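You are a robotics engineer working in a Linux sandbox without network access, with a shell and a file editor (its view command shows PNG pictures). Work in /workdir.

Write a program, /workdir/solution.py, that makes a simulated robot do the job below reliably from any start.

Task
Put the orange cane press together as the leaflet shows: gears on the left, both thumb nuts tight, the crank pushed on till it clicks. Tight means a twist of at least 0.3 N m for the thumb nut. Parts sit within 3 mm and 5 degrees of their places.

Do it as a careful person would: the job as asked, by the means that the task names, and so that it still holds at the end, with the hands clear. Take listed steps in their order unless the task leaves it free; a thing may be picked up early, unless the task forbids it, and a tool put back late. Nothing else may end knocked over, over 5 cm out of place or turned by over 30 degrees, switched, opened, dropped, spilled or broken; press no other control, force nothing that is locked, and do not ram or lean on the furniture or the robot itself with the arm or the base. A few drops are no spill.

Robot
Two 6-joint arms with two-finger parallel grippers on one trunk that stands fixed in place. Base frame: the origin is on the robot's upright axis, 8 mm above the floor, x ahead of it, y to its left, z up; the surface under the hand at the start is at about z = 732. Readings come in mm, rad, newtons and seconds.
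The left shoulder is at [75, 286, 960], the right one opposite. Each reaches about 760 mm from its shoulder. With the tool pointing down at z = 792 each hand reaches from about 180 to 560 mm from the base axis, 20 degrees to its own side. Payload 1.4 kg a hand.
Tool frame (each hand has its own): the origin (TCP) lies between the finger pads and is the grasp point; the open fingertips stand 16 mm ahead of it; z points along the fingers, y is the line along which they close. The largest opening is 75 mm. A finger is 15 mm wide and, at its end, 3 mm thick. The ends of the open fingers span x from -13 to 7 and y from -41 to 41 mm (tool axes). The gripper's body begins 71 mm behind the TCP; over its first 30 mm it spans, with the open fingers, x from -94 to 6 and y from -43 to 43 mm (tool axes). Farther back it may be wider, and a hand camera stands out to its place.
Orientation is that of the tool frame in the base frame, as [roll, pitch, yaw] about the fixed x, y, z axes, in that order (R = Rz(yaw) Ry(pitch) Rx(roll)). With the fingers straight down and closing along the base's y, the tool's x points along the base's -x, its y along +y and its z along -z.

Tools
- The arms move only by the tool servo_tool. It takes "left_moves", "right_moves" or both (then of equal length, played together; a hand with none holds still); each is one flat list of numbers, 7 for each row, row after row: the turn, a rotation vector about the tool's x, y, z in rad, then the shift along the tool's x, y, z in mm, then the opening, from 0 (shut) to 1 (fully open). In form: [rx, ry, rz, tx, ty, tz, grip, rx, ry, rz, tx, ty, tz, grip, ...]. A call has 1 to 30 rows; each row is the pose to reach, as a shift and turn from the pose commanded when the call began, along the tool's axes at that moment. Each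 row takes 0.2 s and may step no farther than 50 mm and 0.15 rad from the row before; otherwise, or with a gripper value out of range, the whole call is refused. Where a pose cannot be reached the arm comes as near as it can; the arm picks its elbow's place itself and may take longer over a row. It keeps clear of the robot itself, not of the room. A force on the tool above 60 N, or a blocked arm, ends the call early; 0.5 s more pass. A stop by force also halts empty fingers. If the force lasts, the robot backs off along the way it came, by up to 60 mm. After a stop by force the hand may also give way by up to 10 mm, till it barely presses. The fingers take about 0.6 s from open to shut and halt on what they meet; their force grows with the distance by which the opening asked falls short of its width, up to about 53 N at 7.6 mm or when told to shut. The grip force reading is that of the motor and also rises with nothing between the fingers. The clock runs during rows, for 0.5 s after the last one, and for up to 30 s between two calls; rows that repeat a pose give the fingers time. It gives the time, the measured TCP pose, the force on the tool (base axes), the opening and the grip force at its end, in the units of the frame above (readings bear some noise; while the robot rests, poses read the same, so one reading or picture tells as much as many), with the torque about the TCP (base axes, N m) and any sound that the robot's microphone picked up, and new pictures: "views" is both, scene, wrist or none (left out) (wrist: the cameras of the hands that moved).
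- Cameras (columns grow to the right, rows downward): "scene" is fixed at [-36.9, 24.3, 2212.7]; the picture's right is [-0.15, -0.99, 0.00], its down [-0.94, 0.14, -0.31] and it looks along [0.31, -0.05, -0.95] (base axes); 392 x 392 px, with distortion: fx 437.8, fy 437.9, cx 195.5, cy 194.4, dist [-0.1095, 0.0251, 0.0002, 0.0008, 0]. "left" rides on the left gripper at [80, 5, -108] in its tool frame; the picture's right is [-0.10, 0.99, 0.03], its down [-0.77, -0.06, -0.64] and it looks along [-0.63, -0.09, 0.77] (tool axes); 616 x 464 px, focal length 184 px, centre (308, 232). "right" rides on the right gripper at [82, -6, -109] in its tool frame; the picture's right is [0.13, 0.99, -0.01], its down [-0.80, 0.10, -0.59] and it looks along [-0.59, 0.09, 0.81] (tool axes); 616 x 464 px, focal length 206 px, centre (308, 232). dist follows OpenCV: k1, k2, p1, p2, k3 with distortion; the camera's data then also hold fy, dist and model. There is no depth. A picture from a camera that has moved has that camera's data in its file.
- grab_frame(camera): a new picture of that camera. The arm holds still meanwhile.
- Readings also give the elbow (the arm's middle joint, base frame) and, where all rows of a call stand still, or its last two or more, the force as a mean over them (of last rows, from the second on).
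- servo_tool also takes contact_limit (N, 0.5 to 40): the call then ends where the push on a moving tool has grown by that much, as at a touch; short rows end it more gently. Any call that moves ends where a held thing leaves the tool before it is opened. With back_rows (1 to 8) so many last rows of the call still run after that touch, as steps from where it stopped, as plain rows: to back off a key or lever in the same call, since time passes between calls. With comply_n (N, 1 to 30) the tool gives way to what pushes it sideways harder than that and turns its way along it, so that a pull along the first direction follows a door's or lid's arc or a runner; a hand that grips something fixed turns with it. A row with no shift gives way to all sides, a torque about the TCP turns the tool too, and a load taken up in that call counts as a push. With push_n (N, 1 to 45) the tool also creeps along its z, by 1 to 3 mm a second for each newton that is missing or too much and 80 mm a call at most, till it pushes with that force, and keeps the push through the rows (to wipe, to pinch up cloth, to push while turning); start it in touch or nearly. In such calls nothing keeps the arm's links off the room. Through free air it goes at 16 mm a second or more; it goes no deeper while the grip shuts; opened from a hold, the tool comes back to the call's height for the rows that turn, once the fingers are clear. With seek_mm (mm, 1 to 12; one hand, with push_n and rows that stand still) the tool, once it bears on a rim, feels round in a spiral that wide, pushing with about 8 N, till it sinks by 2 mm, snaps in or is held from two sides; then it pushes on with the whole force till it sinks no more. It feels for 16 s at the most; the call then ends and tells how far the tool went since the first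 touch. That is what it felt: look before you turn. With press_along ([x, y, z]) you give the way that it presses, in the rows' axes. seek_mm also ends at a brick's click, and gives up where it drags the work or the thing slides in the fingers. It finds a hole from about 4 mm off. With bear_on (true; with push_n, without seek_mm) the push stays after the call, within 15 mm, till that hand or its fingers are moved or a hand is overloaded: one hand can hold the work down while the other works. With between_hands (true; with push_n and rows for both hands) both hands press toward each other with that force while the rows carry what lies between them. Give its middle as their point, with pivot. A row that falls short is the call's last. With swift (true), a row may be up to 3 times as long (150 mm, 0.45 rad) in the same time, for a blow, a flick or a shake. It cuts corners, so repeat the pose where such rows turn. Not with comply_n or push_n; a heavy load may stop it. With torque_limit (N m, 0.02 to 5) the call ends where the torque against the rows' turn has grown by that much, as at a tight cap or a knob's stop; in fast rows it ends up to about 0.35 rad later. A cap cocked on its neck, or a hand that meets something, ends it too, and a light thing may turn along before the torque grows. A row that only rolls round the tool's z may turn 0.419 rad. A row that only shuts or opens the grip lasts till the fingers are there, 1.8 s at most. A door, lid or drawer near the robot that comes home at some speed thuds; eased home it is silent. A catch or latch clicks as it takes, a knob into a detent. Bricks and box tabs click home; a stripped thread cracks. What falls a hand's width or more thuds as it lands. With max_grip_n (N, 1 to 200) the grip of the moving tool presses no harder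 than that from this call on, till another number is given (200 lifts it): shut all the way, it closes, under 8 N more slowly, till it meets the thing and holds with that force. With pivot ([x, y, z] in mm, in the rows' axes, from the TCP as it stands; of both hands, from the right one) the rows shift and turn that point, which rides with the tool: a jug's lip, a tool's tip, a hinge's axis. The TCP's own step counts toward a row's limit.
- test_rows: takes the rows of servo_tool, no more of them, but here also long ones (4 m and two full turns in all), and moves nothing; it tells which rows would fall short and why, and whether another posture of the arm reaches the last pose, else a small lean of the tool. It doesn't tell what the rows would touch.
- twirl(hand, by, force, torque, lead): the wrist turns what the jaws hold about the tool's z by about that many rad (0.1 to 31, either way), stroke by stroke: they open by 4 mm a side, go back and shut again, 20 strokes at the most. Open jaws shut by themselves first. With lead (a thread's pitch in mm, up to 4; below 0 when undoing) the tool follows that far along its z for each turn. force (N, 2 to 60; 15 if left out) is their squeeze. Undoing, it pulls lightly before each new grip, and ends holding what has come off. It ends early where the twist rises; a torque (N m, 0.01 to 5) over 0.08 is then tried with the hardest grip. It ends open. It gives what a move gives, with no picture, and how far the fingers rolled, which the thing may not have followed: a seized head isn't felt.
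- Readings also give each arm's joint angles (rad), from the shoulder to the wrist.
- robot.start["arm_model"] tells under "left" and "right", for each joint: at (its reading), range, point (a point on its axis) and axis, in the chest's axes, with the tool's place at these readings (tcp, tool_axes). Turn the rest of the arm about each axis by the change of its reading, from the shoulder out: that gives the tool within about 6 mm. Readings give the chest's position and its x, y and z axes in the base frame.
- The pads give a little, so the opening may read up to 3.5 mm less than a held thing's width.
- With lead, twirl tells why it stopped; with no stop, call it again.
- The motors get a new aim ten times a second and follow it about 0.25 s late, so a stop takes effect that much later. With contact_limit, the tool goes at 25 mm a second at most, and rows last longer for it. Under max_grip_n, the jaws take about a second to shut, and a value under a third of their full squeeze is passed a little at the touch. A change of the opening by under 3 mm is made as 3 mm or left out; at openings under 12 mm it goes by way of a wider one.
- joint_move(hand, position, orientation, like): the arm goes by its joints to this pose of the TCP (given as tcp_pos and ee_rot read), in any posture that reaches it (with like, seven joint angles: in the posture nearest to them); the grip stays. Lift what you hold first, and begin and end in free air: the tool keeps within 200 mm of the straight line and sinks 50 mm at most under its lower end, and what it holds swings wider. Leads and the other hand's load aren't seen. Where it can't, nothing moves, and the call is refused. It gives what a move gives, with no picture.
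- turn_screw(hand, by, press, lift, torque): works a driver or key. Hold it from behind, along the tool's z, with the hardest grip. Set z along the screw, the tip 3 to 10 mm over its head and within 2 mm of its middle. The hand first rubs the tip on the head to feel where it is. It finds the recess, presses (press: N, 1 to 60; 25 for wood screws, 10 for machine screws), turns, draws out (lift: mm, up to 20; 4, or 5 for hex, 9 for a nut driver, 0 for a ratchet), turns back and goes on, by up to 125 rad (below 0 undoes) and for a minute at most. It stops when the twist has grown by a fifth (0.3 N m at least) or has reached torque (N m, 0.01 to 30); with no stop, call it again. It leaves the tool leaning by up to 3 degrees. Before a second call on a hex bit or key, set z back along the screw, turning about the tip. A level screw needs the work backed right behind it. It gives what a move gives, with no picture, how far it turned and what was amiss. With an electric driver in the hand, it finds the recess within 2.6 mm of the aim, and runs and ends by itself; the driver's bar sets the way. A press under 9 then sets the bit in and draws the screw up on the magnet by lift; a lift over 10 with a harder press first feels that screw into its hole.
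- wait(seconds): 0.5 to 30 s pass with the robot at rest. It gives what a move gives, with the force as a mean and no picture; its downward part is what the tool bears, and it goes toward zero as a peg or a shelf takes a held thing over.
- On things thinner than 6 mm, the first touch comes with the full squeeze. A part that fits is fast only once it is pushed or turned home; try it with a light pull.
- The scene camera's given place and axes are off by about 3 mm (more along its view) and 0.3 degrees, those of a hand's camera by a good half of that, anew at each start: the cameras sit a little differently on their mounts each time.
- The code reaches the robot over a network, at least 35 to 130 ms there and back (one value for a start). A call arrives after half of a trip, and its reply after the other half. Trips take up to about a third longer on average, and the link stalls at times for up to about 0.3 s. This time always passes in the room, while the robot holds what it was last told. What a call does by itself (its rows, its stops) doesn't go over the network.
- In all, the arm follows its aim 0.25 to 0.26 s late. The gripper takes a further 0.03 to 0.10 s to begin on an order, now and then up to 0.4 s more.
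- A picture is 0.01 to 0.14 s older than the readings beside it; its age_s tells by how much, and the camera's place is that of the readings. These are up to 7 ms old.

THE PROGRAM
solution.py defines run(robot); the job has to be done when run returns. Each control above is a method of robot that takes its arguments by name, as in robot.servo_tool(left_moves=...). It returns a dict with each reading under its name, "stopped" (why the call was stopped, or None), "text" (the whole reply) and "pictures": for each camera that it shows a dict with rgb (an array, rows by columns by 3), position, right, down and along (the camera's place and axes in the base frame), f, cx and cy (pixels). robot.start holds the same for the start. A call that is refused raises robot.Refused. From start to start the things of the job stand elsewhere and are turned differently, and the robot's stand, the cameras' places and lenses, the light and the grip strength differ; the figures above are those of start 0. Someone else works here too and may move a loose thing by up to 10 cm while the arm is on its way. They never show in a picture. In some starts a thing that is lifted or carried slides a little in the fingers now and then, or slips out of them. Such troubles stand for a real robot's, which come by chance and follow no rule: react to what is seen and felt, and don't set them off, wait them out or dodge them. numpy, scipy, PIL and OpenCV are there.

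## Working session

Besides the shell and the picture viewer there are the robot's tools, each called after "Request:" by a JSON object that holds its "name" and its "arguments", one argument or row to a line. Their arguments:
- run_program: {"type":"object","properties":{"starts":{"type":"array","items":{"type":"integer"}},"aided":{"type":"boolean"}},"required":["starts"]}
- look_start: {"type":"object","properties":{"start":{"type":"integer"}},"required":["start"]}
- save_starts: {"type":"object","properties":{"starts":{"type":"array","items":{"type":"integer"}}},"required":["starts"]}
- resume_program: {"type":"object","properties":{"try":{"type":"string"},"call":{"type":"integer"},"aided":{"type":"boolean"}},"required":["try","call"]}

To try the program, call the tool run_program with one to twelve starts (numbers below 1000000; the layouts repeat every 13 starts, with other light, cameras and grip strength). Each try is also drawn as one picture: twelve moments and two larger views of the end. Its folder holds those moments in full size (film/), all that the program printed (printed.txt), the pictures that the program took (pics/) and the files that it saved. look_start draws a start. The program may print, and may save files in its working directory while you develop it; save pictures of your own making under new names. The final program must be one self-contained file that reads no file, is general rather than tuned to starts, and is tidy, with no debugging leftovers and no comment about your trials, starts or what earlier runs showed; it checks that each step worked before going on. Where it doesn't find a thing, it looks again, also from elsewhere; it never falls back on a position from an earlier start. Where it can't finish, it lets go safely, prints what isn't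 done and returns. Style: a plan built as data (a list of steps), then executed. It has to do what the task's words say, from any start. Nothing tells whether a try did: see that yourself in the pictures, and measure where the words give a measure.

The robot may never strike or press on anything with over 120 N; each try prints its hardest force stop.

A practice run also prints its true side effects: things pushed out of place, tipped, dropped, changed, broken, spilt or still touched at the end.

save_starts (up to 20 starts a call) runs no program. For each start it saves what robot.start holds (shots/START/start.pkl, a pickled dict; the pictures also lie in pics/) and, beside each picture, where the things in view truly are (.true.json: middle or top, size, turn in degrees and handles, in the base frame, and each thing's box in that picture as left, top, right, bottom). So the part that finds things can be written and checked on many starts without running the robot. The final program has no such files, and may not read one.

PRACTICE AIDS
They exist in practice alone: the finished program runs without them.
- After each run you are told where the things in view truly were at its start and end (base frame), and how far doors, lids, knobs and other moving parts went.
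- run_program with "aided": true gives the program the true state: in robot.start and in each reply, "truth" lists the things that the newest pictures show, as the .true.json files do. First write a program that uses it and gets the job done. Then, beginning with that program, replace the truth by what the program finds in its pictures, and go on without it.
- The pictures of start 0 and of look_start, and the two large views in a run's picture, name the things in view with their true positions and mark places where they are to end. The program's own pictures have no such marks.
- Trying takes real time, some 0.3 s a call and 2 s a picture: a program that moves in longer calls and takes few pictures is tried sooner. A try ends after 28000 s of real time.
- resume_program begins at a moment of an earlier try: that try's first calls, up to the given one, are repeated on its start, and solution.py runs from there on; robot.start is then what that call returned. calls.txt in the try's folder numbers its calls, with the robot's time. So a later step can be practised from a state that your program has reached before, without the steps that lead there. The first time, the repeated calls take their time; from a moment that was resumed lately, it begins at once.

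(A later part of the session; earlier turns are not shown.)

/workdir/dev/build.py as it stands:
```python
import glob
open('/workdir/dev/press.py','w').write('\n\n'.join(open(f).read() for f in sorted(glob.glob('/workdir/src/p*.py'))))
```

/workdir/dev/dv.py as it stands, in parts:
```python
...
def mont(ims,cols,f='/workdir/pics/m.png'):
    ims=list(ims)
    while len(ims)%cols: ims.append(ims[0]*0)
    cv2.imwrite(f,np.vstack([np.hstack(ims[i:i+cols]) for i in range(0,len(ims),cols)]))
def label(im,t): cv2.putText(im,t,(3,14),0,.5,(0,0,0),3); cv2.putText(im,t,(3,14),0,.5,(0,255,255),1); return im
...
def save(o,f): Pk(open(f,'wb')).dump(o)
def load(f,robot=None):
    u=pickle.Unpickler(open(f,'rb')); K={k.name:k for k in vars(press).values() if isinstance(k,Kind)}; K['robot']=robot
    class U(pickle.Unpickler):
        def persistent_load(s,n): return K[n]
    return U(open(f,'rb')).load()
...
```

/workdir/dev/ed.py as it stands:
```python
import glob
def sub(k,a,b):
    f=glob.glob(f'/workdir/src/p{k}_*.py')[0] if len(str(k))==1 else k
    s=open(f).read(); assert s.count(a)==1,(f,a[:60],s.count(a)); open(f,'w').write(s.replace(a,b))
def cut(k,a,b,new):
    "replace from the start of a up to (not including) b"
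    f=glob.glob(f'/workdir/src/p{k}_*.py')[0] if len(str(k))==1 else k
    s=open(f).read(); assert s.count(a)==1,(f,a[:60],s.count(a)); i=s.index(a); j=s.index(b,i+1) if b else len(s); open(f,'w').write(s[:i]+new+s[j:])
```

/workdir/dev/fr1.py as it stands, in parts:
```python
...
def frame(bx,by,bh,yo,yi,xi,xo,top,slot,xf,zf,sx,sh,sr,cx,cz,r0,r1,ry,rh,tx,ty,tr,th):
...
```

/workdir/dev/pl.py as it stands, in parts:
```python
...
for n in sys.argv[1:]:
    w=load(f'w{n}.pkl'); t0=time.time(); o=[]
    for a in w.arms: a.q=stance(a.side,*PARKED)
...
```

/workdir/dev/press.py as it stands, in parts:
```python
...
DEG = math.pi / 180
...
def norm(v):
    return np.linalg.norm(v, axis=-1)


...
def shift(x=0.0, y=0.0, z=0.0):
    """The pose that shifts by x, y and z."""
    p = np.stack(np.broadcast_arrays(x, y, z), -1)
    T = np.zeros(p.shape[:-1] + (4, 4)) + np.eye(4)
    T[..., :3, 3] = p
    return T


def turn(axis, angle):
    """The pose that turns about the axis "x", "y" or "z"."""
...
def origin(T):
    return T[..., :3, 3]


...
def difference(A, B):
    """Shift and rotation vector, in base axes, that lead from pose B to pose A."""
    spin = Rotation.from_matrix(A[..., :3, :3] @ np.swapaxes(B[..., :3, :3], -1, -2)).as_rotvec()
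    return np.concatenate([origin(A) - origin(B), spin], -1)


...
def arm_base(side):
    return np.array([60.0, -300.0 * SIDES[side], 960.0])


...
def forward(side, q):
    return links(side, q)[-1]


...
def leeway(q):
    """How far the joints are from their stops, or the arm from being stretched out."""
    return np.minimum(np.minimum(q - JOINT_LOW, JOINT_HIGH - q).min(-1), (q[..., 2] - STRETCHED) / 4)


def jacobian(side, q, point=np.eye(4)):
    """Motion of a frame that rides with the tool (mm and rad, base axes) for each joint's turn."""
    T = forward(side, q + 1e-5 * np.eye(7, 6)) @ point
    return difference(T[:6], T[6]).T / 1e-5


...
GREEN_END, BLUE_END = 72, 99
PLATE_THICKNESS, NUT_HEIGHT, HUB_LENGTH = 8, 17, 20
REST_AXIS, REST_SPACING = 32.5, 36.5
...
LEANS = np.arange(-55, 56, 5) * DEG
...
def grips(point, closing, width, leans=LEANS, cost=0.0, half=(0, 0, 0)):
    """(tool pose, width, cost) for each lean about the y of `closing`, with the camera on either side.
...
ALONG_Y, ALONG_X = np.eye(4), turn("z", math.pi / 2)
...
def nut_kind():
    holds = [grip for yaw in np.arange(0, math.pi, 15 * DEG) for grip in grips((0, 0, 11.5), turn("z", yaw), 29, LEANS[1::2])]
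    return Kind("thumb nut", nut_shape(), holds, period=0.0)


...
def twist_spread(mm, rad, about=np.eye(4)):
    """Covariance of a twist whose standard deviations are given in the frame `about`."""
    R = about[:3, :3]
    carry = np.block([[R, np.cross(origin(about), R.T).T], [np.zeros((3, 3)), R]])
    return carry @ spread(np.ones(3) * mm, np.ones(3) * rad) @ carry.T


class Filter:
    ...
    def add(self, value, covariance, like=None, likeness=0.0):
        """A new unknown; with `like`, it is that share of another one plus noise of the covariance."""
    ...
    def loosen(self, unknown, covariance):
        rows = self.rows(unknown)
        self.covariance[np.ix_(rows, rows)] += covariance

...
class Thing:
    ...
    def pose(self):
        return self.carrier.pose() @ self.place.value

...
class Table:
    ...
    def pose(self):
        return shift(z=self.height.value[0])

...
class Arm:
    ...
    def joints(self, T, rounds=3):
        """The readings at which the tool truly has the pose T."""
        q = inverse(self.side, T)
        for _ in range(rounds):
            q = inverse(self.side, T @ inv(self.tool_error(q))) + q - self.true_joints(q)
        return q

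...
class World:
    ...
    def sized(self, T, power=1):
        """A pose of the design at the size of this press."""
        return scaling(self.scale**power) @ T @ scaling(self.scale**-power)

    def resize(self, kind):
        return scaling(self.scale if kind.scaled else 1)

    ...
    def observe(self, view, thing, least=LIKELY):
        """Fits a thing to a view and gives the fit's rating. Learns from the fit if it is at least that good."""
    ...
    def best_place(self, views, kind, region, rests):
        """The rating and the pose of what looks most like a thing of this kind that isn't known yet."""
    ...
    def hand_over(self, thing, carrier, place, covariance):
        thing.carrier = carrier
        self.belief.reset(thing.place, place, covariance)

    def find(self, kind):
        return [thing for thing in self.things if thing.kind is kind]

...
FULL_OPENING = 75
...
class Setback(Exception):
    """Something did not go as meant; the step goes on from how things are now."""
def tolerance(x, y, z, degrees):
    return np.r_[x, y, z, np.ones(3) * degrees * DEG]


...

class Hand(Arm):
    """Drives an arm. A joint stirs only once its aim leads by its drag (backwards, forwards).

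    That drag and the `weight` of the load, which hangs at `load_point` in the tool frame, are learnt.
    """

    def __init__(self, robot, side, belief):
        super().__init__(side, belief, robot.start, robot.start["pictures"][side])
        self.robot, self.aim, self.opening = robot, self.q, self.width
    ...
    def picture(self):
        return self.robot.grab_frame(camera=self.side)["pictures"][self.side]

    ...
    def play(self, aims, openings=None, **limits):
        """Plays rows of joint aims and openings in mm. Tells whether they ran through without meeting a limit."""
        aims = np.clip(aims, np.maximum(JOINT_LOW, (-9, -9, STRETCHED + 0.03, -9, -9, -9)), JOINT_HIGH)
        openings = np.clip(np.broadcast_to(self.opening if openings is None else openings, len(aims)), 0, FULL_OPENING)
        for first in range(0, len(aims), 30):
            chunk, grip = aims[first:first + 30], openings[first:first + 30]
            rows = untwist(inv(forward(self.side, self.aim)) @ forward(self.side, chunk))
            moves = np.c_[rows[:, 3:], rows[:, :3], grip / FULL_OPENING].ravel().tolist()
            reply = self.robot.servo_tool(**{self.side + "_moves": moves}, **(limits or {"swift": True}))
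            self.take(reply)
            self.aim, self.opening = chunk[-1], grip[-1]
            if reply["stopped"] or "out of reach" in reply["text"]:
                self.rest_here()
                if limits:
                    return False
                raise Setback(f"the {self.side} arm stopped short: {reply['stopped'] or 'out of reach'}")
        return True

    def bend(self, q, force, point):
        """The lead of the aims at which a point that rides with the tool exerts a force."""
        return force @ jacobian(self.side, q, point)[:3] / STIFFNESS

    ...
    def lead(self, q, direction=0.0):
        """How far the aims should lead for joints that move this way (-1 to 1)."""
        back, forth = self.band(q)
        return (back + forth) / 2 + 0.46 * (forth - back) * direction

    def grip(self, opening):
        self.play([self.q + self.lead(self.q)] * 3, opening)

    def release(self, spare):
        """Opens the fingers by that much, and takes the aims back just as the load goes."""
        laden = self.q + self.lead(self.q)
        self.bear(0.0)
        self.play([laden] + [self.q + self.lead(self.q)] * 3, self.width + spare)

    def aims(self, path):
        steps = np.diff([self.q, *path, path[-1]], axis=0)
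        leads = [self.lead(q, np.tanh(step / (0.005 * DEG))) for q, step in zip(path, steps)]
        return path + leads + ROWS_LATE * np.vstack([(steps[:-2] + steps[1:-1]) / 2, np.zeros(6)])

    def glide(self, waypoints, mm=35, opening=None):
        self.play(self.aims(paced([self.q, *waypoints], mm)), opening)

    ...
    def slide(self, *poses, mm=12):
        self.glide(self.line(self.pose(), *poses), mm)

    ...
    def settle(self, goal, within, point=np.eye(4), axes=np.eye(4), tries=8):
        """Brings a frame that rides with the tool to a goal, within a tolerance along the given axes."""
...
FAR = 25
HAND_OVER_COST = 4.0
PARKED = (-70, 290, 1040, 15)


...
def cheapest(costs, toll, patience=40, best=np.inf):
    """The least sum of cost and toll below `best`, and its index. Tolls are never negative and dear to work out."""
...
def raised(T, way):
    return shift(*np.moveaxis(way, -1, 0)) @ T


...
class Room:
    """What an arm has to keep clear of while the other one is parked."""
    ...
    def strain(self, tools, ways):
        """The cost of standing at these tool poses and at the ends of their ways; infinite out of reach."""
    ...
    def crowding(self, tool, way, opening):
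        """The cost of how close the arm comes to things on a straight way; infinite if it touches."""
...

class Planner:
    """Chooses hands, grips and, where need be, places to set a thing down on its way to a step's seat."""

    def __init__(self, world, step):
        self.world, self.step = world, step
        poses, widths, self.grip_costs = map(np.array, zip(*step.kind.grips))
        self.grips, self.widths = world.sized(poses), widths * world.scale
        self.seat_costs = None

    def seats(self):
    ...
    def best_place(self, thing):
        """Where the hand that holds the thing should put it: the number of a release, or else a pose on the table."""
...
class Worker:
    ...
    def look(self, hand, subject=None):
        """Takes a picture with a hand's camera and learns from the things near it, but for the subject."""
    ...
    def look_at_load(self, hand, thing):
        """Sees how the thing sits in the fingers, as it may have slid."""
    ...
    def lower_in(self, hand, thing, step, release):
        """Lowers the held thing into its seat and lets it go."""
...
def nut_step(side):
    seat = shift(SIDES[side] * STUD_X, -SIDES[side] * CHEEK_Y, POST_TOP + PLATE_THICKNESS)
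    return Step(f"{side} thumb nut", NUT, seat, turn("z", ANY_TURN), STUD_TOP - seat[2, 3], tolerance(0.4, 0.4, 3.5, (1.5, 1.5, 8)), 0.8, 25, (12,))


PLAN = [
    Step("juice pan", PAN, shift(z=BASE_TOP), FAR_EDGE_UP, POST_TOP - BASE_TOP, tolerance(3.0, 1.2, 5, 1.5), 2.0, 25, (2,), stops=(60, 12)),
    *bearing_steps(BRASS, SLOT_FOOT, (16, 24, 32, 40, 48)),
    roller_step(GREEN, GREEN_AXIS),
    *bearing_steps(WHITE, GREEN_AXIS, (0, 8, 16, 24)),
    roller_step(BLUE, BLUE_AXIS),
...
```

```bash
cd /workdir/dev && python3 - <<'E'
from ed import *
sub(8,'''class Planner:
''','''def best_stroke(world, seat):
    """The hand and its tool poses, in the frame of a nut's seat, for the easiest clockwise stroke about the stud."""
    holds = world.sized(np.array([T for T, _, _ in grips((0, 0, 12), ALONG_Y, NUT_WIDTH)]))
    tools = turn("z", -STROKE_STEP * np.arange(72)) @ holds[:, None]
    rooms = [Room(world, hand) for hand in world.arms]
    strains = np.array([room.strain(seat @ tools, 14 * Z) for room in rooms])
    counts = np.arange(5, 30, 4)
    costs = np.array([[strains[..., first:first + count].mean(-1) + 60 / count for first in range(44)] for count in counts])

    def toll(length, first, h, hold):
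        return max(rooms[h].crowding(seat @ tool, 0 * Z, NUT_WIDTH + 16) for tool in tools[hold, first:first + counts[length]:2]) / 2

    _, choice = cheapest(costs, toll, 1500)
    if choice is None:
        raise Setback("the nut cannot be turned")
    length, first, h, hold = choice
    return world.arms[h], tools[hold, first:first + counts[length]]


class Planner:
''')
sub(8,'HAND_OVER_COST = 4.0\n','HAND_OVER_COST = 4.0\nSTROKE_STEP = 7.5 * DEG\n')
sub(2,'PLATE_THICKNESS, NUT_HEIGHT, HUB_LENGTH = 8, 17, 20','PLATE_THICKNESS, NUT_HEIGHT, NUT_WIDTH, HUB_LENGTH = 8, 17, 29, 20')
sub(4,'turn("z", yaw), 29, LEANS','turn("z", yaw), NUT_WIDTH, LEANS')
sub(9,'0.8, 25, (12,))','0.8, 25, (8,))')
E
python3 build.py; cat pl.py | head -40
cat > t8.py <<'E'
from dv import *
for n in [0,1,2,3,4,5,6,7,8,9,10,12]:
    w=load(f'w{n}.pkl'); W=w.world if hasattr(w,'world') else w
    used=set()
    for s in PLAN[:12]:
        c=[t for t in W.find(s.kind) if t not in used]
        if c: used.add(c[0]); W.hand_over(c[0],W.frame,W.sized(s.seat),twist_spread(1,.01))
    for s in PLAN[10:12]:
        t0=time.time(); seat=W.frame.pose()@W.sized(s.seat)
        try:
            h,tools=best_stroke(W,seat); q=h.joints(seat@tools)
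            print(n,s.title,h.side,'r %.0f'%norm((origin(seat)-arm_base(h.side))[:2]),'lean %.0f'%(math.acos(-tools[0][2,2])/DEG),'camup %.2f'%tools[0][2,0],'range',(len(tools)-1)*7.5,'leeway %.2f'%leeway(q).min(),(np.ptp(q,axis=0)/DEG).round(),'%.1fs'%(time.time()-t0))
        except Setback as e: print(n,s.title,e)
E
python3 t8.py
```

```text
from dv import *
for n in sys.argv[1:]:
    w=load(f'w{n}.pkl'); t0=time.time(); o=[]
    for a in w.arms: a.q=stance(a.side,*PARKED)
    for st in PLAN:
        p=Planner(w,st); t=[t for t in w.find(st.kind) if not t.fitted][0]; s=st.title.replace('left','L').replace('right','R')[:7]+':'
        for leg in range(4):
            c=p.best_grip(t)
            if c is None: s+=f' NOGRIP({origin(t.pose())[0]:.0f},{origin(t.pose())[1]:.0f},seat {p.seat_costs.min():.1f})'; break
            h,g=c; h.q=h.joints(t.pose()@p.grips[g]); h.width=p.widths[g]; t.carrier=h; t.place.value=inv(p.grips[g]); tl=lambda T:round(math.acos(-T[2,2])/DEG)
            s+=f' {h.side[0]}[{p.cost:.1f}]{tl(h.pose())}'
            try: k,T=p.best_place(t); seat=T is None; T=p.seats()[0][k] if seat else T
            except Setback: s+=' NOPLACE'; break
            finally: h.q=stance(h.side,*PARKED)
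            s+=f'>{tl(T@p.grips[g])}'
            if seat: s+=f'd{st.drops[k]:.0f}'; break
            t.carrier=w.table; t.place.value=inv(w.table.pose())@T
        t.carrier=w.frame; t.place.value=w.sized(st.seat); t.fitted=True; o.append(s)
    print(n,' | '.join(o),round(time.time()-t0),flush=True)
0 left thumb nut right r 416 lean 0 camup 0.00 range 210.0 leeway 0.21 [ 12.  13.  22.   9.   1. 198.] 1.1s
0 right thumb nut right r 426 lean 0 camup -0.00 range 210.0 leeway 0.18 [ 12.  14.  24.  10.   1. 199.] 0.9s
1 left thumb nut right r 439 lean 5 camup -0.09 range 210.0 leeway 0.18 [  7.   8.  13.   1.  10. 203.] 0.7s
1 right thumb nut right r 459 lean 5 camup -0.09 range 210.0 leeway 0.13 [  7.   9.  17.   1.  10. 203.] 0.7s
2 left thumb nut right r 461 lean 10 camup -0.17 range 210.0 leeway 0.12 [  4.   4.   6.  13.  19. 207.] 0.5s
2 right thumb nut right r 465 lean 10 camup -0.17 range 180.0 leeway 0.15 [  3.   4.   7.  10.  19. 177.] 0.5s
3 left thumb nut right r 459 lean 5 camup -0.09 range 210.0 leeway 0.13 [  7.  10.  18.   2.  11. 203.] 0.7s
3 right thumb nut right r 465 lean 10 camup -0.17 range 180.0 leeway 0.13 [  3.   1.   2.  11.  21. 177.] 0.6s
4 left thumb nut left r 324 lean 0 camup 0.00 range 210.0 leeway 0.32 [ 16.  12.  16.   5.   1. 194.] 1.5s
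4 right thumb nut right r 439 lean 0 camup -0.00 range 210.0 leeway 0.13 [ 11.  16.  27.  10.   2. 199.] 1.7s
5 left thumb nut left r 477 lean 20 camup -0.34 range 150.0 leeway 0.14 [  5.  13.  23.  27.  40. 153.] 0.6s
5 right thumb nut right r 494 lean 35 camup -0.57 range 150.0 leeway 0.12 [ 15.  25.  45.  51.  70. 162.] 0.4s
6 left thumb nut right r 483 lean 25 camup -0.42 range 150.0 leeway 0.13 [  8.  16.  28.  33.  48. 155.] 0.9s
6 right thumb nut right r 566 lean 40 camup -0.64 range 90.0 leeway 0.12 [12. 13. 26. 26. 59. 87.] 0.2s
7 left thumb nut right r 368 lean 0 camup -0.00 range 210.0 leeway 0.29 [ 14.  11.  17.   6.   1. 197.] 1.3s
7 right thumb nut right r 370 lean 0 camup -0.00 range 210.0 leeway 0.29 [ 13.  12.  18.   6.   1. 197.] 1.3s
8 left thumb nut left r 413 lean 0 camup 0.00 range 210.0 leeway 0.21 [ 12.  14.  22.   9.   3. 198.] 1.0s
8 right thumb nut right r 456 lean 5 camup -0.09 range 210.0 leeway 0.15 [  7.  10.  17.   3.  10. 203.] 0.6s
9 left thumb nut right r 499 lean 25 camup -0.42 range 150.0 leeway 0.12 [  8.  17.  32.  36.  52. 156.] 0.7s
9 right thumb nut right r 506 lean 35 camup -0.57 range 150.0 leeway 0.12 [ 15.  25.  47.  53.  72. 161.] 0.5s
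10 left thumb nut right r 463 lean 10 camup -0.17 range 180.0 leeway 0.12 [  3.   0.   1.  10.  20. 177.] 0.7s
10 right thumb nut right r 491 lean 25 camup -0.42 range 150.0 leeway 0.13 [  8.  16.  29.  33.  49. 156.] 0.5s
12 left thumb nut right r 430 lean 0 camup -0.00 range 210.0 leeway 0.16 [ 11.  15.  26.  10.   3. 199.] 0.7s
12 right thumb nut right r 420 lean 0 camup -0.00 range 210.0 leeway 0.19 [ 11.  14.  22.   8.   3. 199.] 0.7s
```

```bash
cd /workdir/dev && cat > cfg.py <<'E'
RESUME='021_start130/s329.pkl'
STEPS=[]
def pre(w,P):
    step=PLAN[10]; hand=w.hands[1]; t=[x for x in w.world.things if x.carrier is hand][0]; pl=Planner(w.world,step); W=w.world
    w.look_at_load(hand,t); rel,spot=pl.best_place(t)
    def tru(): return [(x['centre'],x['yaw'],x['tilt']) for x in P.truth if 'nut' in x['name'] and x['centre'][2]>800]
    def st(): o=P.L[-1][3]; return f"F{hand.force} M{hand.moment} w{hand.width} ff{o.get('right_finger_force')} t{P.clock}"
    w.lower_in(hand,t,step,rel)
    W.hand_over(t,W.frame,W.sized(raised(step.seat,8*Z)),twist_spread((.3,.3,1.5),(.01,.01,.3)))
    seat=lambda:W.frame.pose()@W.sized(step.seat)
    import press
    g0=press.grips; press.grips=lambda p,c,wd:g0(p,c,wd,np.array([35*DEG,-35*DEG]))
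    hand,stroke=best_stroke(W,seat()); print(hand.side,len(stroke))
    height=8
    at=lambda:raised(seat(),height*Z)@stroke
    w.go(hand,hand.joints(raised(at()[0],30*Z)),46)
    hand.slide(at()[0])
    pad=shift(z=PAD)
    for k in range(22):
        v=w.look(hand,t); w.belief.loosen(t.place,twist_spread((0,0,.7),(0,0,.3))); W.observe(v,t)
        height=max(0,(t.place.value-W.sized(step.seat))[2,3]); print(k,'height %.1f'%height,tru())
        save((w,10,P.n),f's{P.n}.pkl')
        hand.settle(at()[0],tolerance(1.5,1.5,1.5,2),tries=2)
        hand.grip(NUT_WIDTH*W.scale-3); print('   gripped',st())
        path=hand.joints(at()[1:]); path=np.vstack([path,path[-1:]])
        ok=hand.play(hand.aims(path)+[hand.bend(q,-5*Z,pad) for q in path],torque_limit=0.2)
        print('   turned',ok,(difference(hand.pose(),at()[-1])*np.repeat([1,1/DEG],3)).round(1),st(),'' if ok else P.L[-2][3]['stopped']+str(P.L[-2][3]['right_moment']))
        if not ok and height<1.5: break
        hand.release(18)
        hand.glide(hand.joints(at()[::-1])[np.argmin(norm(hand.joints(at()[::-1])-hand.q)):],40)
    save((w,10,P.n),f's{P.n}.pkl'); pickle.dump(stroke,open('stroke.pkl','wb'))
E
```

```text
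(no output)
```

Request:
{"name": "resume_program", "arguments": {
  "try": "021_start130",
  "call": 329,
  "aided": true
}}

```text
start 130: the program ran to its end; ended at 757 s after 18 calls; force stops 0; side effects: cp nut is still touched; picture: runs/023_start130/film.png
truly, at the start (base frame, mm): juice pan middle [321.0, -429.0, 743.0], turned 139.0 degrees; brass bearing middle [380.0, 180.0, 742.0], turned 132.0 degrees; brass bearing middle [427.0, 296.0, 742.0], turned -20.0 degrees; white bearing middle [366.0, 324.0, 754.0], turned -145.0 degrees; white bearing middle [362.0, -39.0, 754.0], turned 85.0 degrees; black bearing middle [561.0, 227.0, 748.0], turned 172.0 degrees; black bearing middle [480.0, -15.0, 748.0], turned 160.0 degrees; green gear roller middle [488.0, -415.0, 764.0], turned -178.0 degrees; blue gear roller middle [561.0, -434.0, 764.0], turned 180.0 degrees; top plate middle [637.0, -23.0, 746.0], turned 148.0 degrees; thumb nut middle [347.0, -131.0, 740.0], turned -89.0 degrees; thumb nut middle [291.0, -102.0, 740.0], turned 36.0 degrees; press crank middle [333.0, 48.0, 743.0], turned 126.0 degrees
truly, at the end (base frame, mm): juice pan middle [457.0, -154.0, 755.0], turned -92.0 degrees; green gear roller middle [457.0, -145.0, 797.0], turned -2.0 degrees; blue gear roller middle [457.0, -158.0, 841.0], turned 178.0 degrees; top plate middle [457.0, -154.0, 890.0], turned 88.0 degrees; thumb nut middle [430.0, -97.0, 899.0], turned 87.0 degrees; thumb nut middle [291.0, -102.0, 740.0], turned 36.0 degrees; press crank middle [333.0, 48.0, 743.0], turned 126.0 degrees; roller rest middle [523.0, -424.0, 741.0], turned -95.0 degrees; press leaflet middle [768.0, -393.0, 865.0], turned -105.0 degrees
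```

```bash
cd /workdir && dev/lg 023 'settle 0|pre 0.[5-9]' | cut -c1-300
```

```text
 [330] load 0.69 frame 0.59 moved [0.1 -1.2 -0.3 -0.6 -0.1 -0.1] true [456.1 -156.1 730.7]
 [331-331] weigh 0.22 +-0.10 F[-2 -1 -1]
 [332] load 0.68 frame 0.71 moved [0 -0.1 0.2 -0.6 -0.2 0] true [454 -153.5 731.4]
 [334] load 0.65 frame 0.70 moved [0 0 0 -0.2 -0.1 0.1] true [454.4 -154.2 731.8]
 depth 9.7 [-1.6 -1.3 1.5]
 [337-338] feel True off [0.5 -0.6 1.6 0.1 0.4 -0.2] F[4 2 2]
 left 1.6
right 25
0 height 7.3 [([430.0, -97.0, 899.0], 86.0, 0)]
 [343-345] settle 1.7 [2.5 0.5 2 0.6 -0.7 0.1] F[1 0 0]
 [345-346] grip 25 -> 27.3
 gripped F[0.7 0.1 2.6] M[0.05 -0.1 0.01] w27.3 ff15.9 t757.3
Traceback (most recent call last):
 File "/workdir/dev/harness.py", line 55, in run
 if 'pre' in cfg: cfg['pre'](w,P)
 ~~~~~~~~~~^^^^^
 File "<string>", line 26, in pre
 File "/workdir/dev/harness.py", line 20, in g
 n=P.n; r=f(*a,**k); t=fmt(r,*a,**k)
 ~^^^^^^^^
 File "/workdir/dev/press.py", line 1187, in play
 reply = self.robot.servo_tool(**{self.side + "_moves": moves}, **(limits or {"swift": True}))
 File "/workdir/dev/harness.py", line 7, in f
 s.n+=1; o=getattr(s.r,name)(**k); s.L.append((s.n,name,k,{a:b for a,b in o.items() if a!='pictures'}))
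 ~~~~~~~~~~~~~~~~~^^^^^
Refused: row 1 steps farther than a row can; nothing moved
```

```bash
cd /workdir/dev && python3 - <<'E'
from ed import *
sub(7,'''        openings = np.clip(np.broadcast_to(self.opening if openings is None else openings, len(aims)), 0, FULL_OPENING)
''','''        aims, pieces = subdivided(self.side, np.vstack([self.aim, aims]), 1 if limits else 3)
        openings = np.repeat(np.clip(self.opening if openings is None else openings, 0 * pieces, FULL_OPENING), pieces)
''')
sub(7,'''class Hand(Arm):''','''def subdivided(side, q, longest):
    """The rows after the first, cut up where they are more than so many plain rows long, and the pieces of each."""
    T = forward(side, q)
    steps = difference(T[1:], T[:-1])
    pieces = 1 + (np.maximum(norm(steps[:, :3]) / 45, norm(steps[:, 3:]) / 0.14) / longest).astype(int)
    return np.vstack([np.linspace(a, b, n + 1)[1:] for a, b, n in zip(q, q[1:], pieces)]), pieces


class Hand(Arm):''')
sub(8,'counts = np.arange(5, 30, 4)','counts = np.arange(5, 26, 4)')
sub(8,'for first in range(44)]','for first in range(48)]')
E
python3 build.py
```

```text
(no output)
```

Request:
{"name": "resume_program", "arguments": {
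  "try": "021_start130",
  "call": 329,
  "aided": true
}}

```text
start 130: the program ran to its end; ended at 986 s after 105 calls; force stops 0; side effects: cp plate is still touched; cp nut is still touched; picture: runs/024_start130/film.png
truly, at the start (base frame, mm): juice pan middle [321.0, -429.0, 743.0], turned 139.0 degrees; brass bearing middle [380.0, 180.0, 742.0], turned 132.0 degrees; brass bearing middle [427.0, 296.0, 742.0], turned -20.0 degrees; white bearing middle [366.0, 324.0, 754.0], turned -145.0 degrees; white bearing middle [362.0, -39.0, 754.0], turned 85.0 degrees; black bearing middle [561.0, 227.0, 748.0], turned 172.0 degrees; black bearing middle [480.0, -15.0, 748.0], turned 160.0 degrees; green gear roller middle [488.0, -415.0, 764.0], turned -178.0 degrees; blue gear roller middle [561.0, -434.0, 764.0], turned 180.0 degrees; top plate middle [637.0, -23.0, 746.0], turned 148.0 degrees; thumb nut middle [347.0, -131.0, 740.0], turned -89.0 degrees; thumb nut middle [291.0, -102.0, 740.0], turned 36.0 degrees; press crank middle [333.0, 48.0, 743.0], turned 126.0 degrees
truly, at the end (base frame, mm): juice pan middle [457.0, -154.0, 755.0], turned -92.0 degrees; brass bearing middle [459.0, -98.0, 787.0], turned 88.0 degrees; brass bearing middle [455.0, -209.0, 787.0], turned -92.0 degrees; white bearing middle [454.0, -210.0, 819.0], turned -92.0 degrees; white bearing middle [458.0, -98.0, 819.0], turned 88.0 degrees; black bearing middle [454.0, -210.0, 858.0], turned 88.0 degrees; black bearing middle [458.0, -98.0, 858.0], turned 88.0 degrees; green gear roller middle [457.0, -145.0, 797.0], turned -2.0 degrees; blue gear roller middle [457.0, -158.0, 841.0], turned 178.0 degrees; top plate middle [455.0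, -155.0, 890.0], turned 88.0 degrees; thumb nut middle [430.0, -97.0, 891.0], turned -179.0 degrees; thumb nut middle [291.0, -102.0, 740.0], turned 36.0 degrees; press crank middle [333.0, 48.0, 743.0], turned 126.0 degrees; roller rest middle [523.0, -424.0, 741.0], turned -95.0 degrees
```

```bash
cd /workdir && dev/lg 024 'settle 0|pre 0.[5-9]|grip 25' | cut -c1-300
```

```text
 [330] load 0.69 frame 0.59 moved [0.1 -1.2 -0.3 -0.6 -0.1 -0.1] true [456.1 -156.1 730.7]
 [331-331] weigh 0.22 +-0.10 F[-2 -1 -1]
 [332] load 0.68 frame 0.68 moved [0 0 0.2 -0.5 -0.2 0] true [453.4 -153.2 731.5]
 [334] load 0.66 frame 0.70 moved [0 0 0 -0.2 -0.1 0.1] true [454.3 -154.2 731.4]
 [334-342] settle 1.3 [0.5 -0.3 -1.5 -0.4 -0.6 0.5] F[0 0 0]
 [343] load 0.68 frame 0.70 moved [-0.1 0.2 0.2 0.1 0 0] true [454.1 -153.8 730.5]
 depth 0.7 [-2.1 -2.3 3.3]
 [347] load 0.63 frame 0.70 moved [0.1 -0.2 -0.1 -0.2 -0.1 0] true [453.9 -154 731]
 depth 8.6 [-0.6 -0.7 -0.3]
 [351-352] feel True off [0.3 -0.8 1.8 0.2 0 -1.3] F[4 2 1]
 left 1.9
right 25
0 height 7.5 [([430.0, -97.0, 899.0], 84.0, 0)]
 [357-359] settle 1.5 [-1 0.5 -2.2 0.1 0.2 0.1] F[0 0 0]
 gripped F[2.2 -0.6 0.1] M[-0.13 0.15 0.03] w27.7 ff16.4 t774.0
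 turned True [-0.9 -0.4 -3.9 0.1 0.1 -1] F[0.6 1.4 1.4] M[0.01 -0.05 -0.08] w27.3 ff14.8 t779.8 
1 height 7.5 [([430.0, -97.0, 899.0], -95.0, 0)]
 gripped F[1.2 0.7 -0.5] M[-0.05 0.09 0.01] w27.7 ff16.0 t788.6
 turned True [0.1 -0.6 -0.7 -0.3 -0.3 -0.8] F[-0.6 -0.4 3.2] M[0.06 -0.08 -0.08] w27.3 ff15.5 t794.4 
2 height 7.1 [([430.0, -97.0, 898.0], 85.0, 0)]
 gripped F[0.8 -0.5 -0.1] M[0 0 0.03] w27.3 ff17.4 t804.4
 turned True [-0.4 -0.5 -1.1 -0.1 -0.1 -0.6] F[0.1 0 5.5] M[-0.02 -0.04 -0.04] w27.3 ff16.3 t810.2 
3 height 6.6 [([430.0, -97.0, 897.0], -95.0, 0)]
 [375-377] settle 1.5 [-1.6 -2.3 -1 -0.5 1 0] F[0 -1 1]
 gripped F[-1.5 0.9 0.6] M[0 -0.04 0] w27.7 ff17.1 t821.4
 turned True [-0.9 0.3 -3.2 0 0.3 -0.7] F[0.4 0.2 2.8] M[-0.03 0.01 -0.07] w27.7 ff16.7 t827.2 
4 height 5.8 [([430.0, -97.0, 897.0], 85.0, 0)]
 gripped F[-0.1 1.1 0.8] M[-0.03 0.07 -0.01] w27.3 ff15.8 t837.2
 turned True [-0.4 -0.1 -0.9 0.1 -0.1 -0.8] F[1.5 1.3 5.4] M[0.05 -0.09 -0.03] w27.7 ff15.7 t843.0 
5 height 5.4 [([430.0, -97.0, 896.0], -94.0, 0)]
 gripped F[-0.2 0.1 -0.1] M[0.02 -0.04 0] w27.3 ff16.2 t851.9
 turned True [-0.8 -0.4 -1 -0.2 -0.2 -0.9] F[0.5 -1.1 2.7] M[-0.05 0.03 -0.06] w27.3 ff15.2 t857.6 
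6 height 4.8 [([430.0, -97.0, 896.0], 84.0, 0)]
 gripped F[1.1 -0.3 1.3] M[0.11 -0.2 -0.01] w27.7 ff17.4 t866.6
 turned True [-0.7 0 -0.4 -0.2 -0.2 -0.9] F[-0.1 -0.6 2.8] M[0.07 -0.18 -0.02] w27.3 ff16.2 t872.4 
7 height 4.1 [([430.0, -97.0, 895.0], -96.0, 0)]
 gripped F[0.4 0.2 0.6] M[0.02 -0.06 0] w27.7 ff16.8 t881.2
 turned True [-0.6 -0.7 -0.6 -0.3 -0.1 -0.8] F[-0.2 -2.2 3.4] M[0.05 -0.06 -0.01] w27.3 ff15.8 t887.2 
8 height 3.7 [([430.0, -97.0, 894.0], 84.0, 0)]
 gripped F[2.9 0.3 1.9] M[-0.13 0.09 0] w27.7 ff15.9 t896.1
 turned True [-0.1 -0.5 -0.7 0.1 -0.1 -1.2] F[0.2 0.5 4.4] M[0.14 -0.28 -0.01] w27.3 ff15.6 t902.1 
9 height 3.0 [([430.0, -97.0, 894.0], -98.0, 0)]
 gripped F[1.5 0.2 0.1] M[0 0.06 -0.01] w27.7 ff17.1 t910.9
 turned True [-0.5 -0.8 -0.2 -0.2 -0.4 -0.8] F[0.5 0.1 3.7] M[-0.02 -0.02 -0.06] w27.7 ff17.1 t916.9 
10 height 2.6 [([430.0, -97.0, 893.0], 82.0, 0)]
 gripped F[0.7 0.2 1.1] M[-0.07 0.11 -0.01] w27.7 ff16.1 t928.1
 turned True [-0.8 -0.5 -2 -0.3 -0.1 -0.3] F[0.7 1.2 2.7] M[-0.04 -0.06 -0.02] w27.3 ff15.0 t937.2 
11 height 1.8 [([430.0, -97.0, 893.0], -95.0, 0)]
 gripped F[0.8 0.6 -0.5] M[0.07 -0.09 -0.04] w27.7 ff16.9 t946.0
 turned True [-0.1 -1 -1.2 -0.7 -0.1 -1.2] F[1.2 0.6 4.7] M[0.02 -0.18 -0.09] w26.5 ff10.6 t953.5 
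12 height 1.6 [([430.0, -97.0, 892.0], 94.0, 0)]
 gripped F[-0.8 0.5 -0.2] M[0.04 -0.01 0.01] w26.5 ff11.4 t962.4
 turned True [-0.5 -0.2 -1.2 -0.3 -0.1 -1] F[1.6 1.4 5.6] M[0.01 -0.14 -0.04] w26.5 ff11.9 t970.1 
13 height 0.9 [([430.0, -97.0, 891.0], -85.0, 0)]
 gripped F[-2.1 -0.5 -0.2] M[0.03 -0.02 -0.04] w26.5 ff10.4 t980.2
 turned False [-1.5 -6.2 0.8 0.3 -0.8 85.3] F[-0.8 -1.1 2.1] M[-0.02 -0.01 -0.05] w26.5 ff10.0 t985.9 stopped in row 14 (right hand): the torque grew by the amount asked;
END 434 985.9 8.609769606
```

```bash
cd /workdir/dev && ls ../runs/024*/raw ../runs/024*/*.pkl | tr '\n' ' ' | sed 's/..\/runs\/024_start130\///g'; cat > t8.py <<'E'
from dv import *
d='/workdir/runs/024_start130'
ns=sorted(int(os.path.basename(f)[:-4]) for f in glob.glob(d+'/raw/*.png'))[-8:]
mont([label(np.ascontiguousarray(cv2.resize(cv2.imread(f'{d}/raw/{n}.png')[::-1,::-1][170:330,235:395],(380,380),interpolation=cv2.INTER_CUBIC)),str(n)) for n in ns],4)
L,A=pickle.load(open(d+'/L.pkl','rb'))
for n,name,k,o in L[-24:]: print(n,name,o['clock'],len(k.get('right_moves',[]))//7,o.get('right_moment'),o.get('right_gripper_width'),o.get('right_finger_force'),[l for l in o['text'].split('\n') if not l.startswith(('left','right','chest','clock'))][:3] if name!='grab_frame' else '')
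E
python3 t8.py
```

```text
L.pkl s357.pkl s364.pkl s369.pkl s375.pkl s382.pkl s388.pkl s393.pkl s398.pkl s403.pkl s408.pkl s413.pkl s420.pkl s425.pkl s430.pkl s434.pkl stroke.pkl  raw: 330.json 330.png 332.json 332.png 334.json 334.png 343.json 343.png 347.json 347.png 357.json 357.png 364.json 364.png 369.json 369.png 375.json 375.png 382.json 382.png 388.json 388.png 393.json 393.png 398.json 398.png 403.json 403.png 408.json 408.png 413.json 413.png 420.json 420.png 425.json 425.png 430.json 430.png 411 servo_tool 918.3 4 [0.02, 0.04, -0.02] 45.6 0.1 []
412 servo_tool 924.2 27 [0.03, 0.03, 0.01] 45.6 0.1 []Traceback (most recent call last):
  File "/workdir/dev/t8.py", line 6, in <module>
    for n,name,k,o in L[-24:]: print(n,name,o['clock'],len(k.get('right_moves',[]))//7,o.get('right_moment'),o.get('right_gripper_width'),o.get('right_finger_force'),[l for l in o['text'].split('\n') if not l.startswith(('left','right','chest','clock'))][:3] if name!='grab_frame' else '')
                                            ~^^^^^^^^^
KeyError: 'clock'
```

```bash
cd /workdir/dev && sed -i "s/o\['clock'\]/o.get('clock')/" t8.py && python3 t8.py | cut -c1-330
```

```text
411 servo_tool 918.3 4 [0.02, 0.04, -0.02] 45.6 0.1 []
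412 servo_tool 924.2 27 [0.03, 0.03, 0.01] 45.6 0.1 []
413 grab_frame None 0 None None None 
414 servo_tool 925.8 3 [-0.03, -0.01, 0.02] 45.6 0.1 []
415 servo_tool 927.0 3 [-0.02, 0.01, -0.03] 45.6 0.0 []
416 servo_tool 928.1 3 [-0.07, 0.11, -0.01] 27.7 16.1 []
417 servo_tool 937.2 26 [-0.04, -0.06, -0.02] 27.3 15.0 []
418 servo_tool 938.6 4 [0.04, 0.0, 0.01] 45.2 0.1 []
419 servo_tool 944.5 27 [0.06, -0.02, -0.02] 45.2 0.1 []
420 grab_frame None 0 None None None 
421 servo_tool 946.0 3 [0.07, -0.09, -0.04] 27.7 16.9 []
422 servo_tool 953.5 26 [0.02, -0.18, -0.09] 26.5 10.6 []
423 servo_tool 954.9 4 [0.0, -0.03, 0.05] 44.5 0.1 []
424 servo_tool 960.9 27 [0.04, 0.03, -0.05] 44.5 0.0 []
425 grab_frame None 0 None None None 
426 servo_tool 962.4 3 [0.04, -0.01, 0.01] 26.5 11.4 []
427 servo_tool 970.1 26 [0.01, -0.14, -0.04] 26.5 11.9 []
428 servo_tool 971.5 4 [0.04, -0.01, 0.01] 44.5 0.0 []
429 servo_tool 977.5 27 [-0.02, 0.01, 0.0] 44.5 0.1 []
430 grab_frame None 0 None None None 
431 servo_tool 979.0 3 [-0.03, 0.02, 0.02] 44.5 0.0 []
432 servo_tool 980.2 3 [0.03, -0.02, -0.04] 26.5 10.4 []
433 servo_tool 985.2 26 [0.07, -0.03, -0.27] 26.5 10.7 ['stopped in row 14 (right hand): the torque grew by the amount asked; the commanded pose is now the measured one']
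434 joint_move 985.9 0 [-0.02, -0.01, -0.05] 26.5 10.0 []
```

View /workdir/pics/m.png

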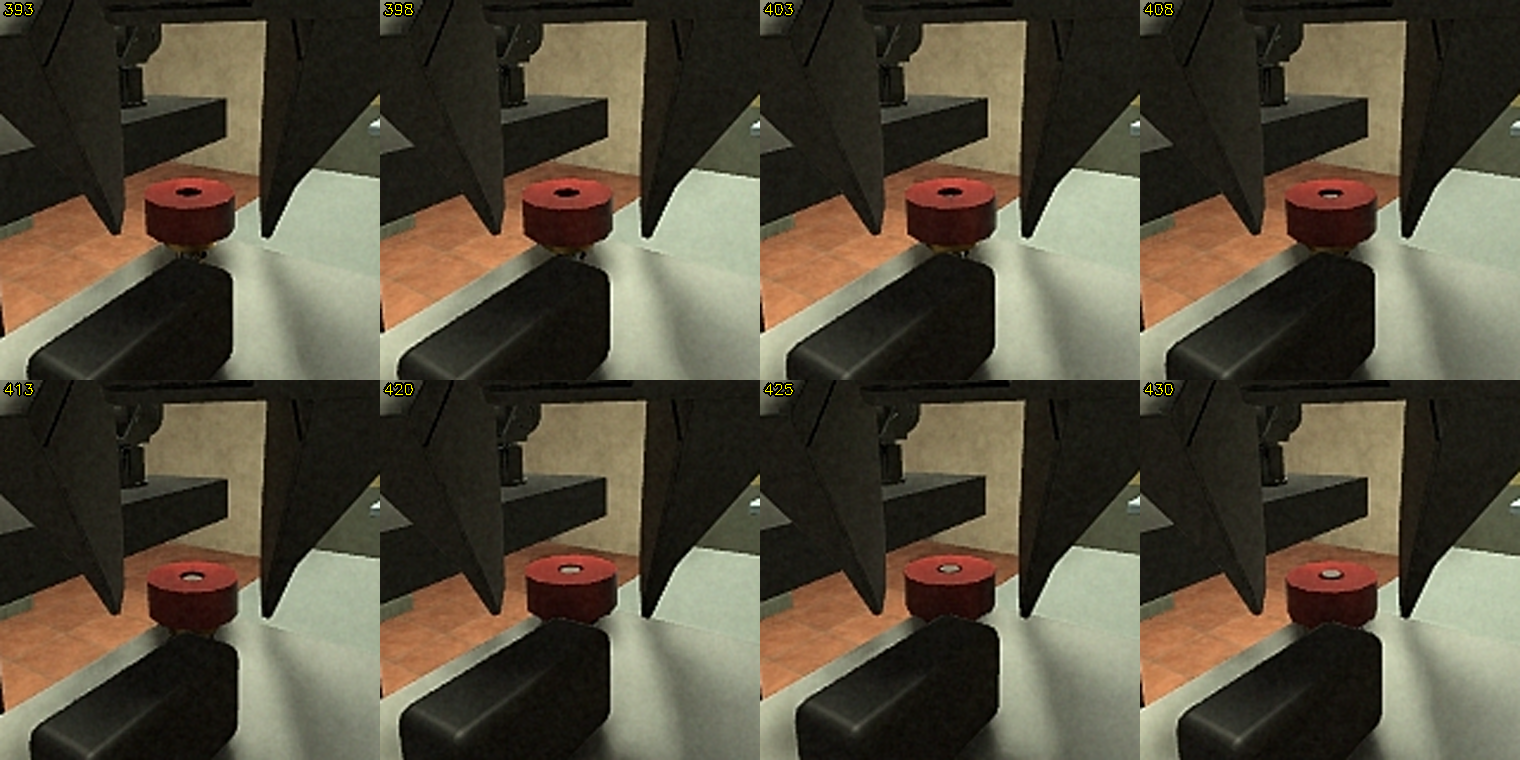

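```bash
cd /workdir/dev && cat > cfg.py <<'E'
RESUME='024_start130/s434.pkl'
STEPS=[]
def pre(w,P):
    step=PLAN[10]; hand=w.hands[1]; W=w.world
    def tru(): hand.picture(); return [(x['centre'],x['yaw'],x['tilt']) for x in P.truth if 'nut' in x['name'] and x['centre'][2]>800]
    def st(): o=P.L[-1][3]; return f"F{hand.force} M{hand.moment} w{hand.width} ff{o.get('right_finger_force')} t{P.clock}"
    seat=W.frame.pose()@W.sized(step.seat); stroke=pickle.load(open('/workdir/runs/024_start130/stroke.pkl','rb'))
    hand.release(18); T=raised(seat,1.5*Z)@stroke[12]; hand.slide(T); hand.settle(T,tolerance(1,1,1,1))
    hand.grip(0); print(st(),tru()); T0=hand.pose()
    for tau in (.1,.2,.3,.3,.45,.45,.6,.6,.6,0,.8,.8,.8,1,1,1,1.3,1.3,1.6,1.6,2,2,2):
        J=jacobian(hand.side,hand.q,inv(hand.pose())@raised(seat,12*Z)); d=np.linalg.solve(J,np.r_[0,0,0,0,0,-1.])
        hand.play([hand.q+hand.lead(hand.q,np.tanh(d*5))-tau*1000*J[5]/STIFFNESS]*5)
        print(tau,(difference(hand.pose(),T0)*np.repeat([1,1/DEG],3)).round(1),st(),tru())
    print([x for x in P.truth if 'nut' in x['name']])
E
```

```text
(no output)
```

Request:
{"name": "resume_program", "arguments": {
  "try": "024_start130",
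  "call": 434,
  "aided": true
}}

```text
start 130: the program ran to its end; ended at 1028 s after 50 calls; force stops 0; side effects: cp plate is still touched; cp nut is still touched; picture: runs/025_start130/film.png
truly, at the start (base frame, mm): juice pan middle [321.0, -429.0, 743.0], turned 139.0 degrees; brass bearing middle [380.0, 180.0, 742.0], turned 132.0 degrees; brass bearing middle [427.0, 296.0, 742.0], turned -20.0 degrees; white bearing middle [366.0, 324.0, 754.0], turned -145.0 degrees; white bearing middle [362.0, -39.0, 754.0], turned 85.0 degrees; black bearing middle [561.0, 227.0, 748.0], turned 172.0 degrees; black bearing middle [480.0, -15.0, 748.0], turned 160.0 degrees; green gear roller middle [488.0, -415.0, 764.0], turned -178.0 degrees; blue gear roller middle [561.0, -434.0, 764.0], turned 180.0 degrees; top plate middle [637.0, -23.0, 746.0], turned 148.0 degrees; thumb nut middle [347.0, -131.0, 740.0], turned -89.0 degrees; thumb nut middle [291.0, -102.0, 740.0], turned 36.0 degrees; press crank middle [333.0, 48.0, 743.0], turned 126.0 degrees
truly, at the end (base frame, mm): juice pan middle [457.0, -154.0, 755.0], turned -92.0 degrees; brass bearing middle [459.0, -98.0, 787.0], turned 88.0 degrees; brass bearing middle [455.0, -209.0, 787.0], turned -92.0 degrees; white bearing middle [454.0, -210.0, 819.0], turned -92.0 degrees; white bearing middle [458.0, -98.0, 819.0], turned 88.0 degrees; black bearing middle [454.0, -210.0, 858.0], turned 88.0 degrees; black bearing middle [458.0, -98.0, 858.0], turned 88.0 degrees; green gear roller middle [457.0, -145.0, 797.0], turned -2.0 degrees; blue gear roller middle [457.0, -158.0, 841.0], turned 178.0 degrees; top plate middle [455.0, -155.0, 890.0], turned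 88.0 degrees; thumb nut middle [430.0, -97.0, 891.0], turned 155.0 degrees; thumb nut middle [291.0, -102.0, 740.0], turned 36.0 degrees; press crank middle [333.0, 48.0, 743.0], turned 126.0 degrees; roller rest middle [523.0, -424.0, 741.0], turned -95.0 degrees
```

```bash
cd /workdir && dev/lg 025 | cut -c1-300
```

```text
 [436-436] settle 0.5 [-0.5 -0.2 -0.3 0.3 0.2 -0.3] F[-2 -1 1]
 [436-437] grip 0 -> 26.5
F[0.6 1.2 0.2] M[-0.1 -0.2 -0.08] w26.5 ff53.1 t989.7 [([430.0, -97.0, 891.0], -179.0, 0)]
0.1 [0 0.9 -0.2 -0.2 -0.1 -0.1] F[0.6 1.2 0.6] M[-0.08 -0.08 -0.03] w26.5 ff52.4 t991.3 [([430.0, -97.0, 891.0], -179.0, 0)]
0.2 [-0.1 1 -0.2 -0.2 -0.1 -0.4] F[-0.3 1.3 0.8] M[-0.04 -0.17 0.05] w26.1 ff52.9 t993.0 [([430.0, -97.0, 891.0], -179.0, 0)]
0.3 [0.1 0.7 -0.3 -0.2 -0.1 -0.9] F[0.5 0.6 0.4] M[0.04 -0.17 0.1] w26.1 ff52.7 t994.6 [([430.0, -97.0, 891.0], -179.0, 0)]
0.3 [0.3 0.4 -0.3 -0.2 -0.1 -1.1] F[1.5 0.4 0.7] M[-0.06 0.01 0.15] w26.1 ff52.8 t996.3 [([430.0, -97.0, 891.0], -179.0, 0)]
0.45 [0.2 0.4 -0.2 -0.3 -0.2 -1.8] F[0.4 1.3 -2.1] M[-0.08 0 0.21] w26.1 ff52.9 t998.0 [([430.0, -97.0, 891.0], -179.0, 0)]
0.45 [0.4 -0.5 -0.1 -0.3 -0.2 -2.3] F[0.7 1.2 -3.3] M[-0.08 -0.04 0.24] w26.1 ff52.8 t999.6 [([430.0, -97.0, 891.0], -180.0, 0)]
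0.6 [0.7 -0.9 -0.2 -0.4 -0.1 -3.3] F[2.2 1.3 1] M[-0.16 -0.04 0.26] w26.1 ff52.9 t1001.3 [([430.0, -97.0, 891.0], 180.0, 0)]
0.6 [0.6 -0.9 -0.1 -0.3 -0.1 -4.1] F[1.1 2.4 -1.6] M[-0.22 -0.13 0.26] w26.1 ff52.3 t1002.9 [([430.0, -97.0, 891.0], 179.0, 0)]
0.6 [0.6 -0.9 -0.1 -0.2 -0.3 -4.9] F[0.7 2.1 -1.8] M[-0.15 -0.22 0.3] w26.1 ff52.9 t1004.6 [([430.0, -97.0, 891.0], 179.0, 0)]
0 [-0.1 0.9 -0.1 -0.3 -0.3 -4.6] F[1.6 1.6 -1.3] M[0.01 -0.06 0.02] w26.1 ff52.7 t1006.2 [([430.0, -97.0, 891.0], 178.0, 0)]
0.8 [0.5 -0.6 -0.1 -0.2 -0.3 -6.5] F[0.8 2 -2] M[-0.17 -0.16 0.35] w26.1 ff52.5 t1007.9 [([430.0, -97.0, 891.0], 177.0, 0)]
0.8 [0.5 -0.7 -0.1 -0.1 -0.3 -7.7] F[0.1 2.7 -0.8] M[-0.3 -0.25 0.3] w26.1 ff53.1 t1009.5 [([430.0, -97.0, 891.0], 176.0, 0)]
0.8 [0.4 -0.7 0 -0.1 -0.4 -8.6] F[0.1 2.5 -2.4] M[-0.27 -0.15 0.39] w26.1 ff52.8 t1011.2 [([430.0, -97.0, 891.0], 175.0, 0)]
1 [0.5 -0.6 -0.1 0 -0.4 -10.6] F[0.5 1.2 -0.5] M[-0.21 -0.02 0.46] w26.1 ff52.8 t1012.9 [([430.0, -97.0, 891.0], 173.0, 0)]
1 [0.4 -0.5 -0.1 0.2 -0.6 -12.3] F[1.4 1.7 -1.2] M[-0.23 -0.1 0.48] w26.1 ff53.0 t1014.5 [([430.0, -97.0, 891.0], 172.0, 0)]
1 [0.3 -0.5 0 0.4 -0.6 -14.1] F[0.4 2.8 -0.6] M[-0.25 -0.26 0.41] w26.1 ff53.3 t1016.1 [([430.0, -97.0, 891.0], 170.0, 0)]
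1.3 [0.5 -0.7 -0.1 0.8 -0.7 -16.2] F[-1.7 1.9 -0.3] M[-0.48 -0.25 0.53] w26.1 ff53.5 t1017.8 [([430.0, -97.0, 891.0], 169.0, 0)]
1.3 [0.4 -0.6 -0.2 1 -0.7 -18] F[-0.5 2.7 0.7] M[-0.51 -0.33 0.54] w26.1 ff52.6 t1019.5 [([430.0, -97.0, 891.0], 167.0, 0)]
1.6 [0.5 -0.7 -0.2 1.3 -1 -20.8] F[-0.5 4.3 -0.2] M[-0.73 -0.11 0.61] w26.1 ff53.0 t1021.1 [([430.0, -97.0, 891.0], 165.0, 0)]
1.6 [0.4 -0.5 -0.2 1.6 -1.3 -23.3] F[0.1 3 0] M[-0.7 0.02 0.68] w26.1 ff53.0 t1022.8 [([430.0, -97.0, 891.0], 163.0, 0)]
2 [0.6 -0.7 -0.1 2 -1.8 -26.7] F[0.3 6 -0.5] M[-0.88 0.1 0.71] w26.1 ff52.8 t1024.4 [([430.0, -97.0, 891.0], 160.0, 0)]
2 [0.3 -0.6 -0.2 2.3 -2.5 -29.6] F[-1 4.8 -0.4] M[-1.04 0.2 0.72] w26.1 ff52.9 t1026.1 [([430.0, -97.0, 891.0], 157.0, 0)]
2 [0.2 -0.4 -0.2 2.5 -3.3 -32.1] F[-0.7 4.9 -0.3] M[-1.13 0.28 0.71] w26.1 ff53.1 t1027.7 [([430.0, -97.0, 891.0], 155.0, 0)]
[{'name': 'thumb nut', 'centre': [430.0, -97.0, 891.0], 'size': [29.0, 29.0, 16.0], 'yaw': 155.0, 'tilt': 0, 'foot_top_z': [883.0, 899.0]}, {'name': 'thumb nut', 'centre'
END 484 1027.7 0.7177441840000001
```

```bash
cd /workdir/dev && cat > cfg.py <<'E'
RESUME='024_start130/s434.pkl'
STEPS=[]
def pre(w,P):
    step=PLAN[10]; hand=w.hands[1]; W=w.world
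    def tru(): hand.picture(); return [(x['centre'],x['yaw'],x['tilt']) for x in P.truth if 'nut' in x['name'] and x['centre'][2]>800]
    def st(): o=P.L[-1][3]; return f"F{hand.force} M{hand.moment} w{hand.width} ff{o.get('right_finger_force')} t{P.clock}"
    seat=W.frame.pose()@W.sized(step.seat); stroke=raised(seat,2*Z)@pickle.load(open('/workdir/runs/024_start130/stroke.pkl','rb'))
    for tau in (.2,.2,.3,.3,.5,.5,.5,.7,.7,1,1,1.5,1.5):
        hand.release(18); T=stroke[10]; hand.slide(T); hand.settle(T,tolerance(1,1,1,1),tries=2)
        hand.grip(0); T0=hand.pose()
        path=hand.joints(seat@turn('z',-np.arange(1,29)*1.5*DEG)@inv(seat)@T0)
        ok=hand.play(hand.aims(path),torque_limit=tau)
        print(tau,ok,(difference(hand.pose(),T0)*np.repeat([1,1/DEG],3)).round(1),P.L[-2][3]['right_moment'],st(),tru())
E
```

```text
(no output)
```

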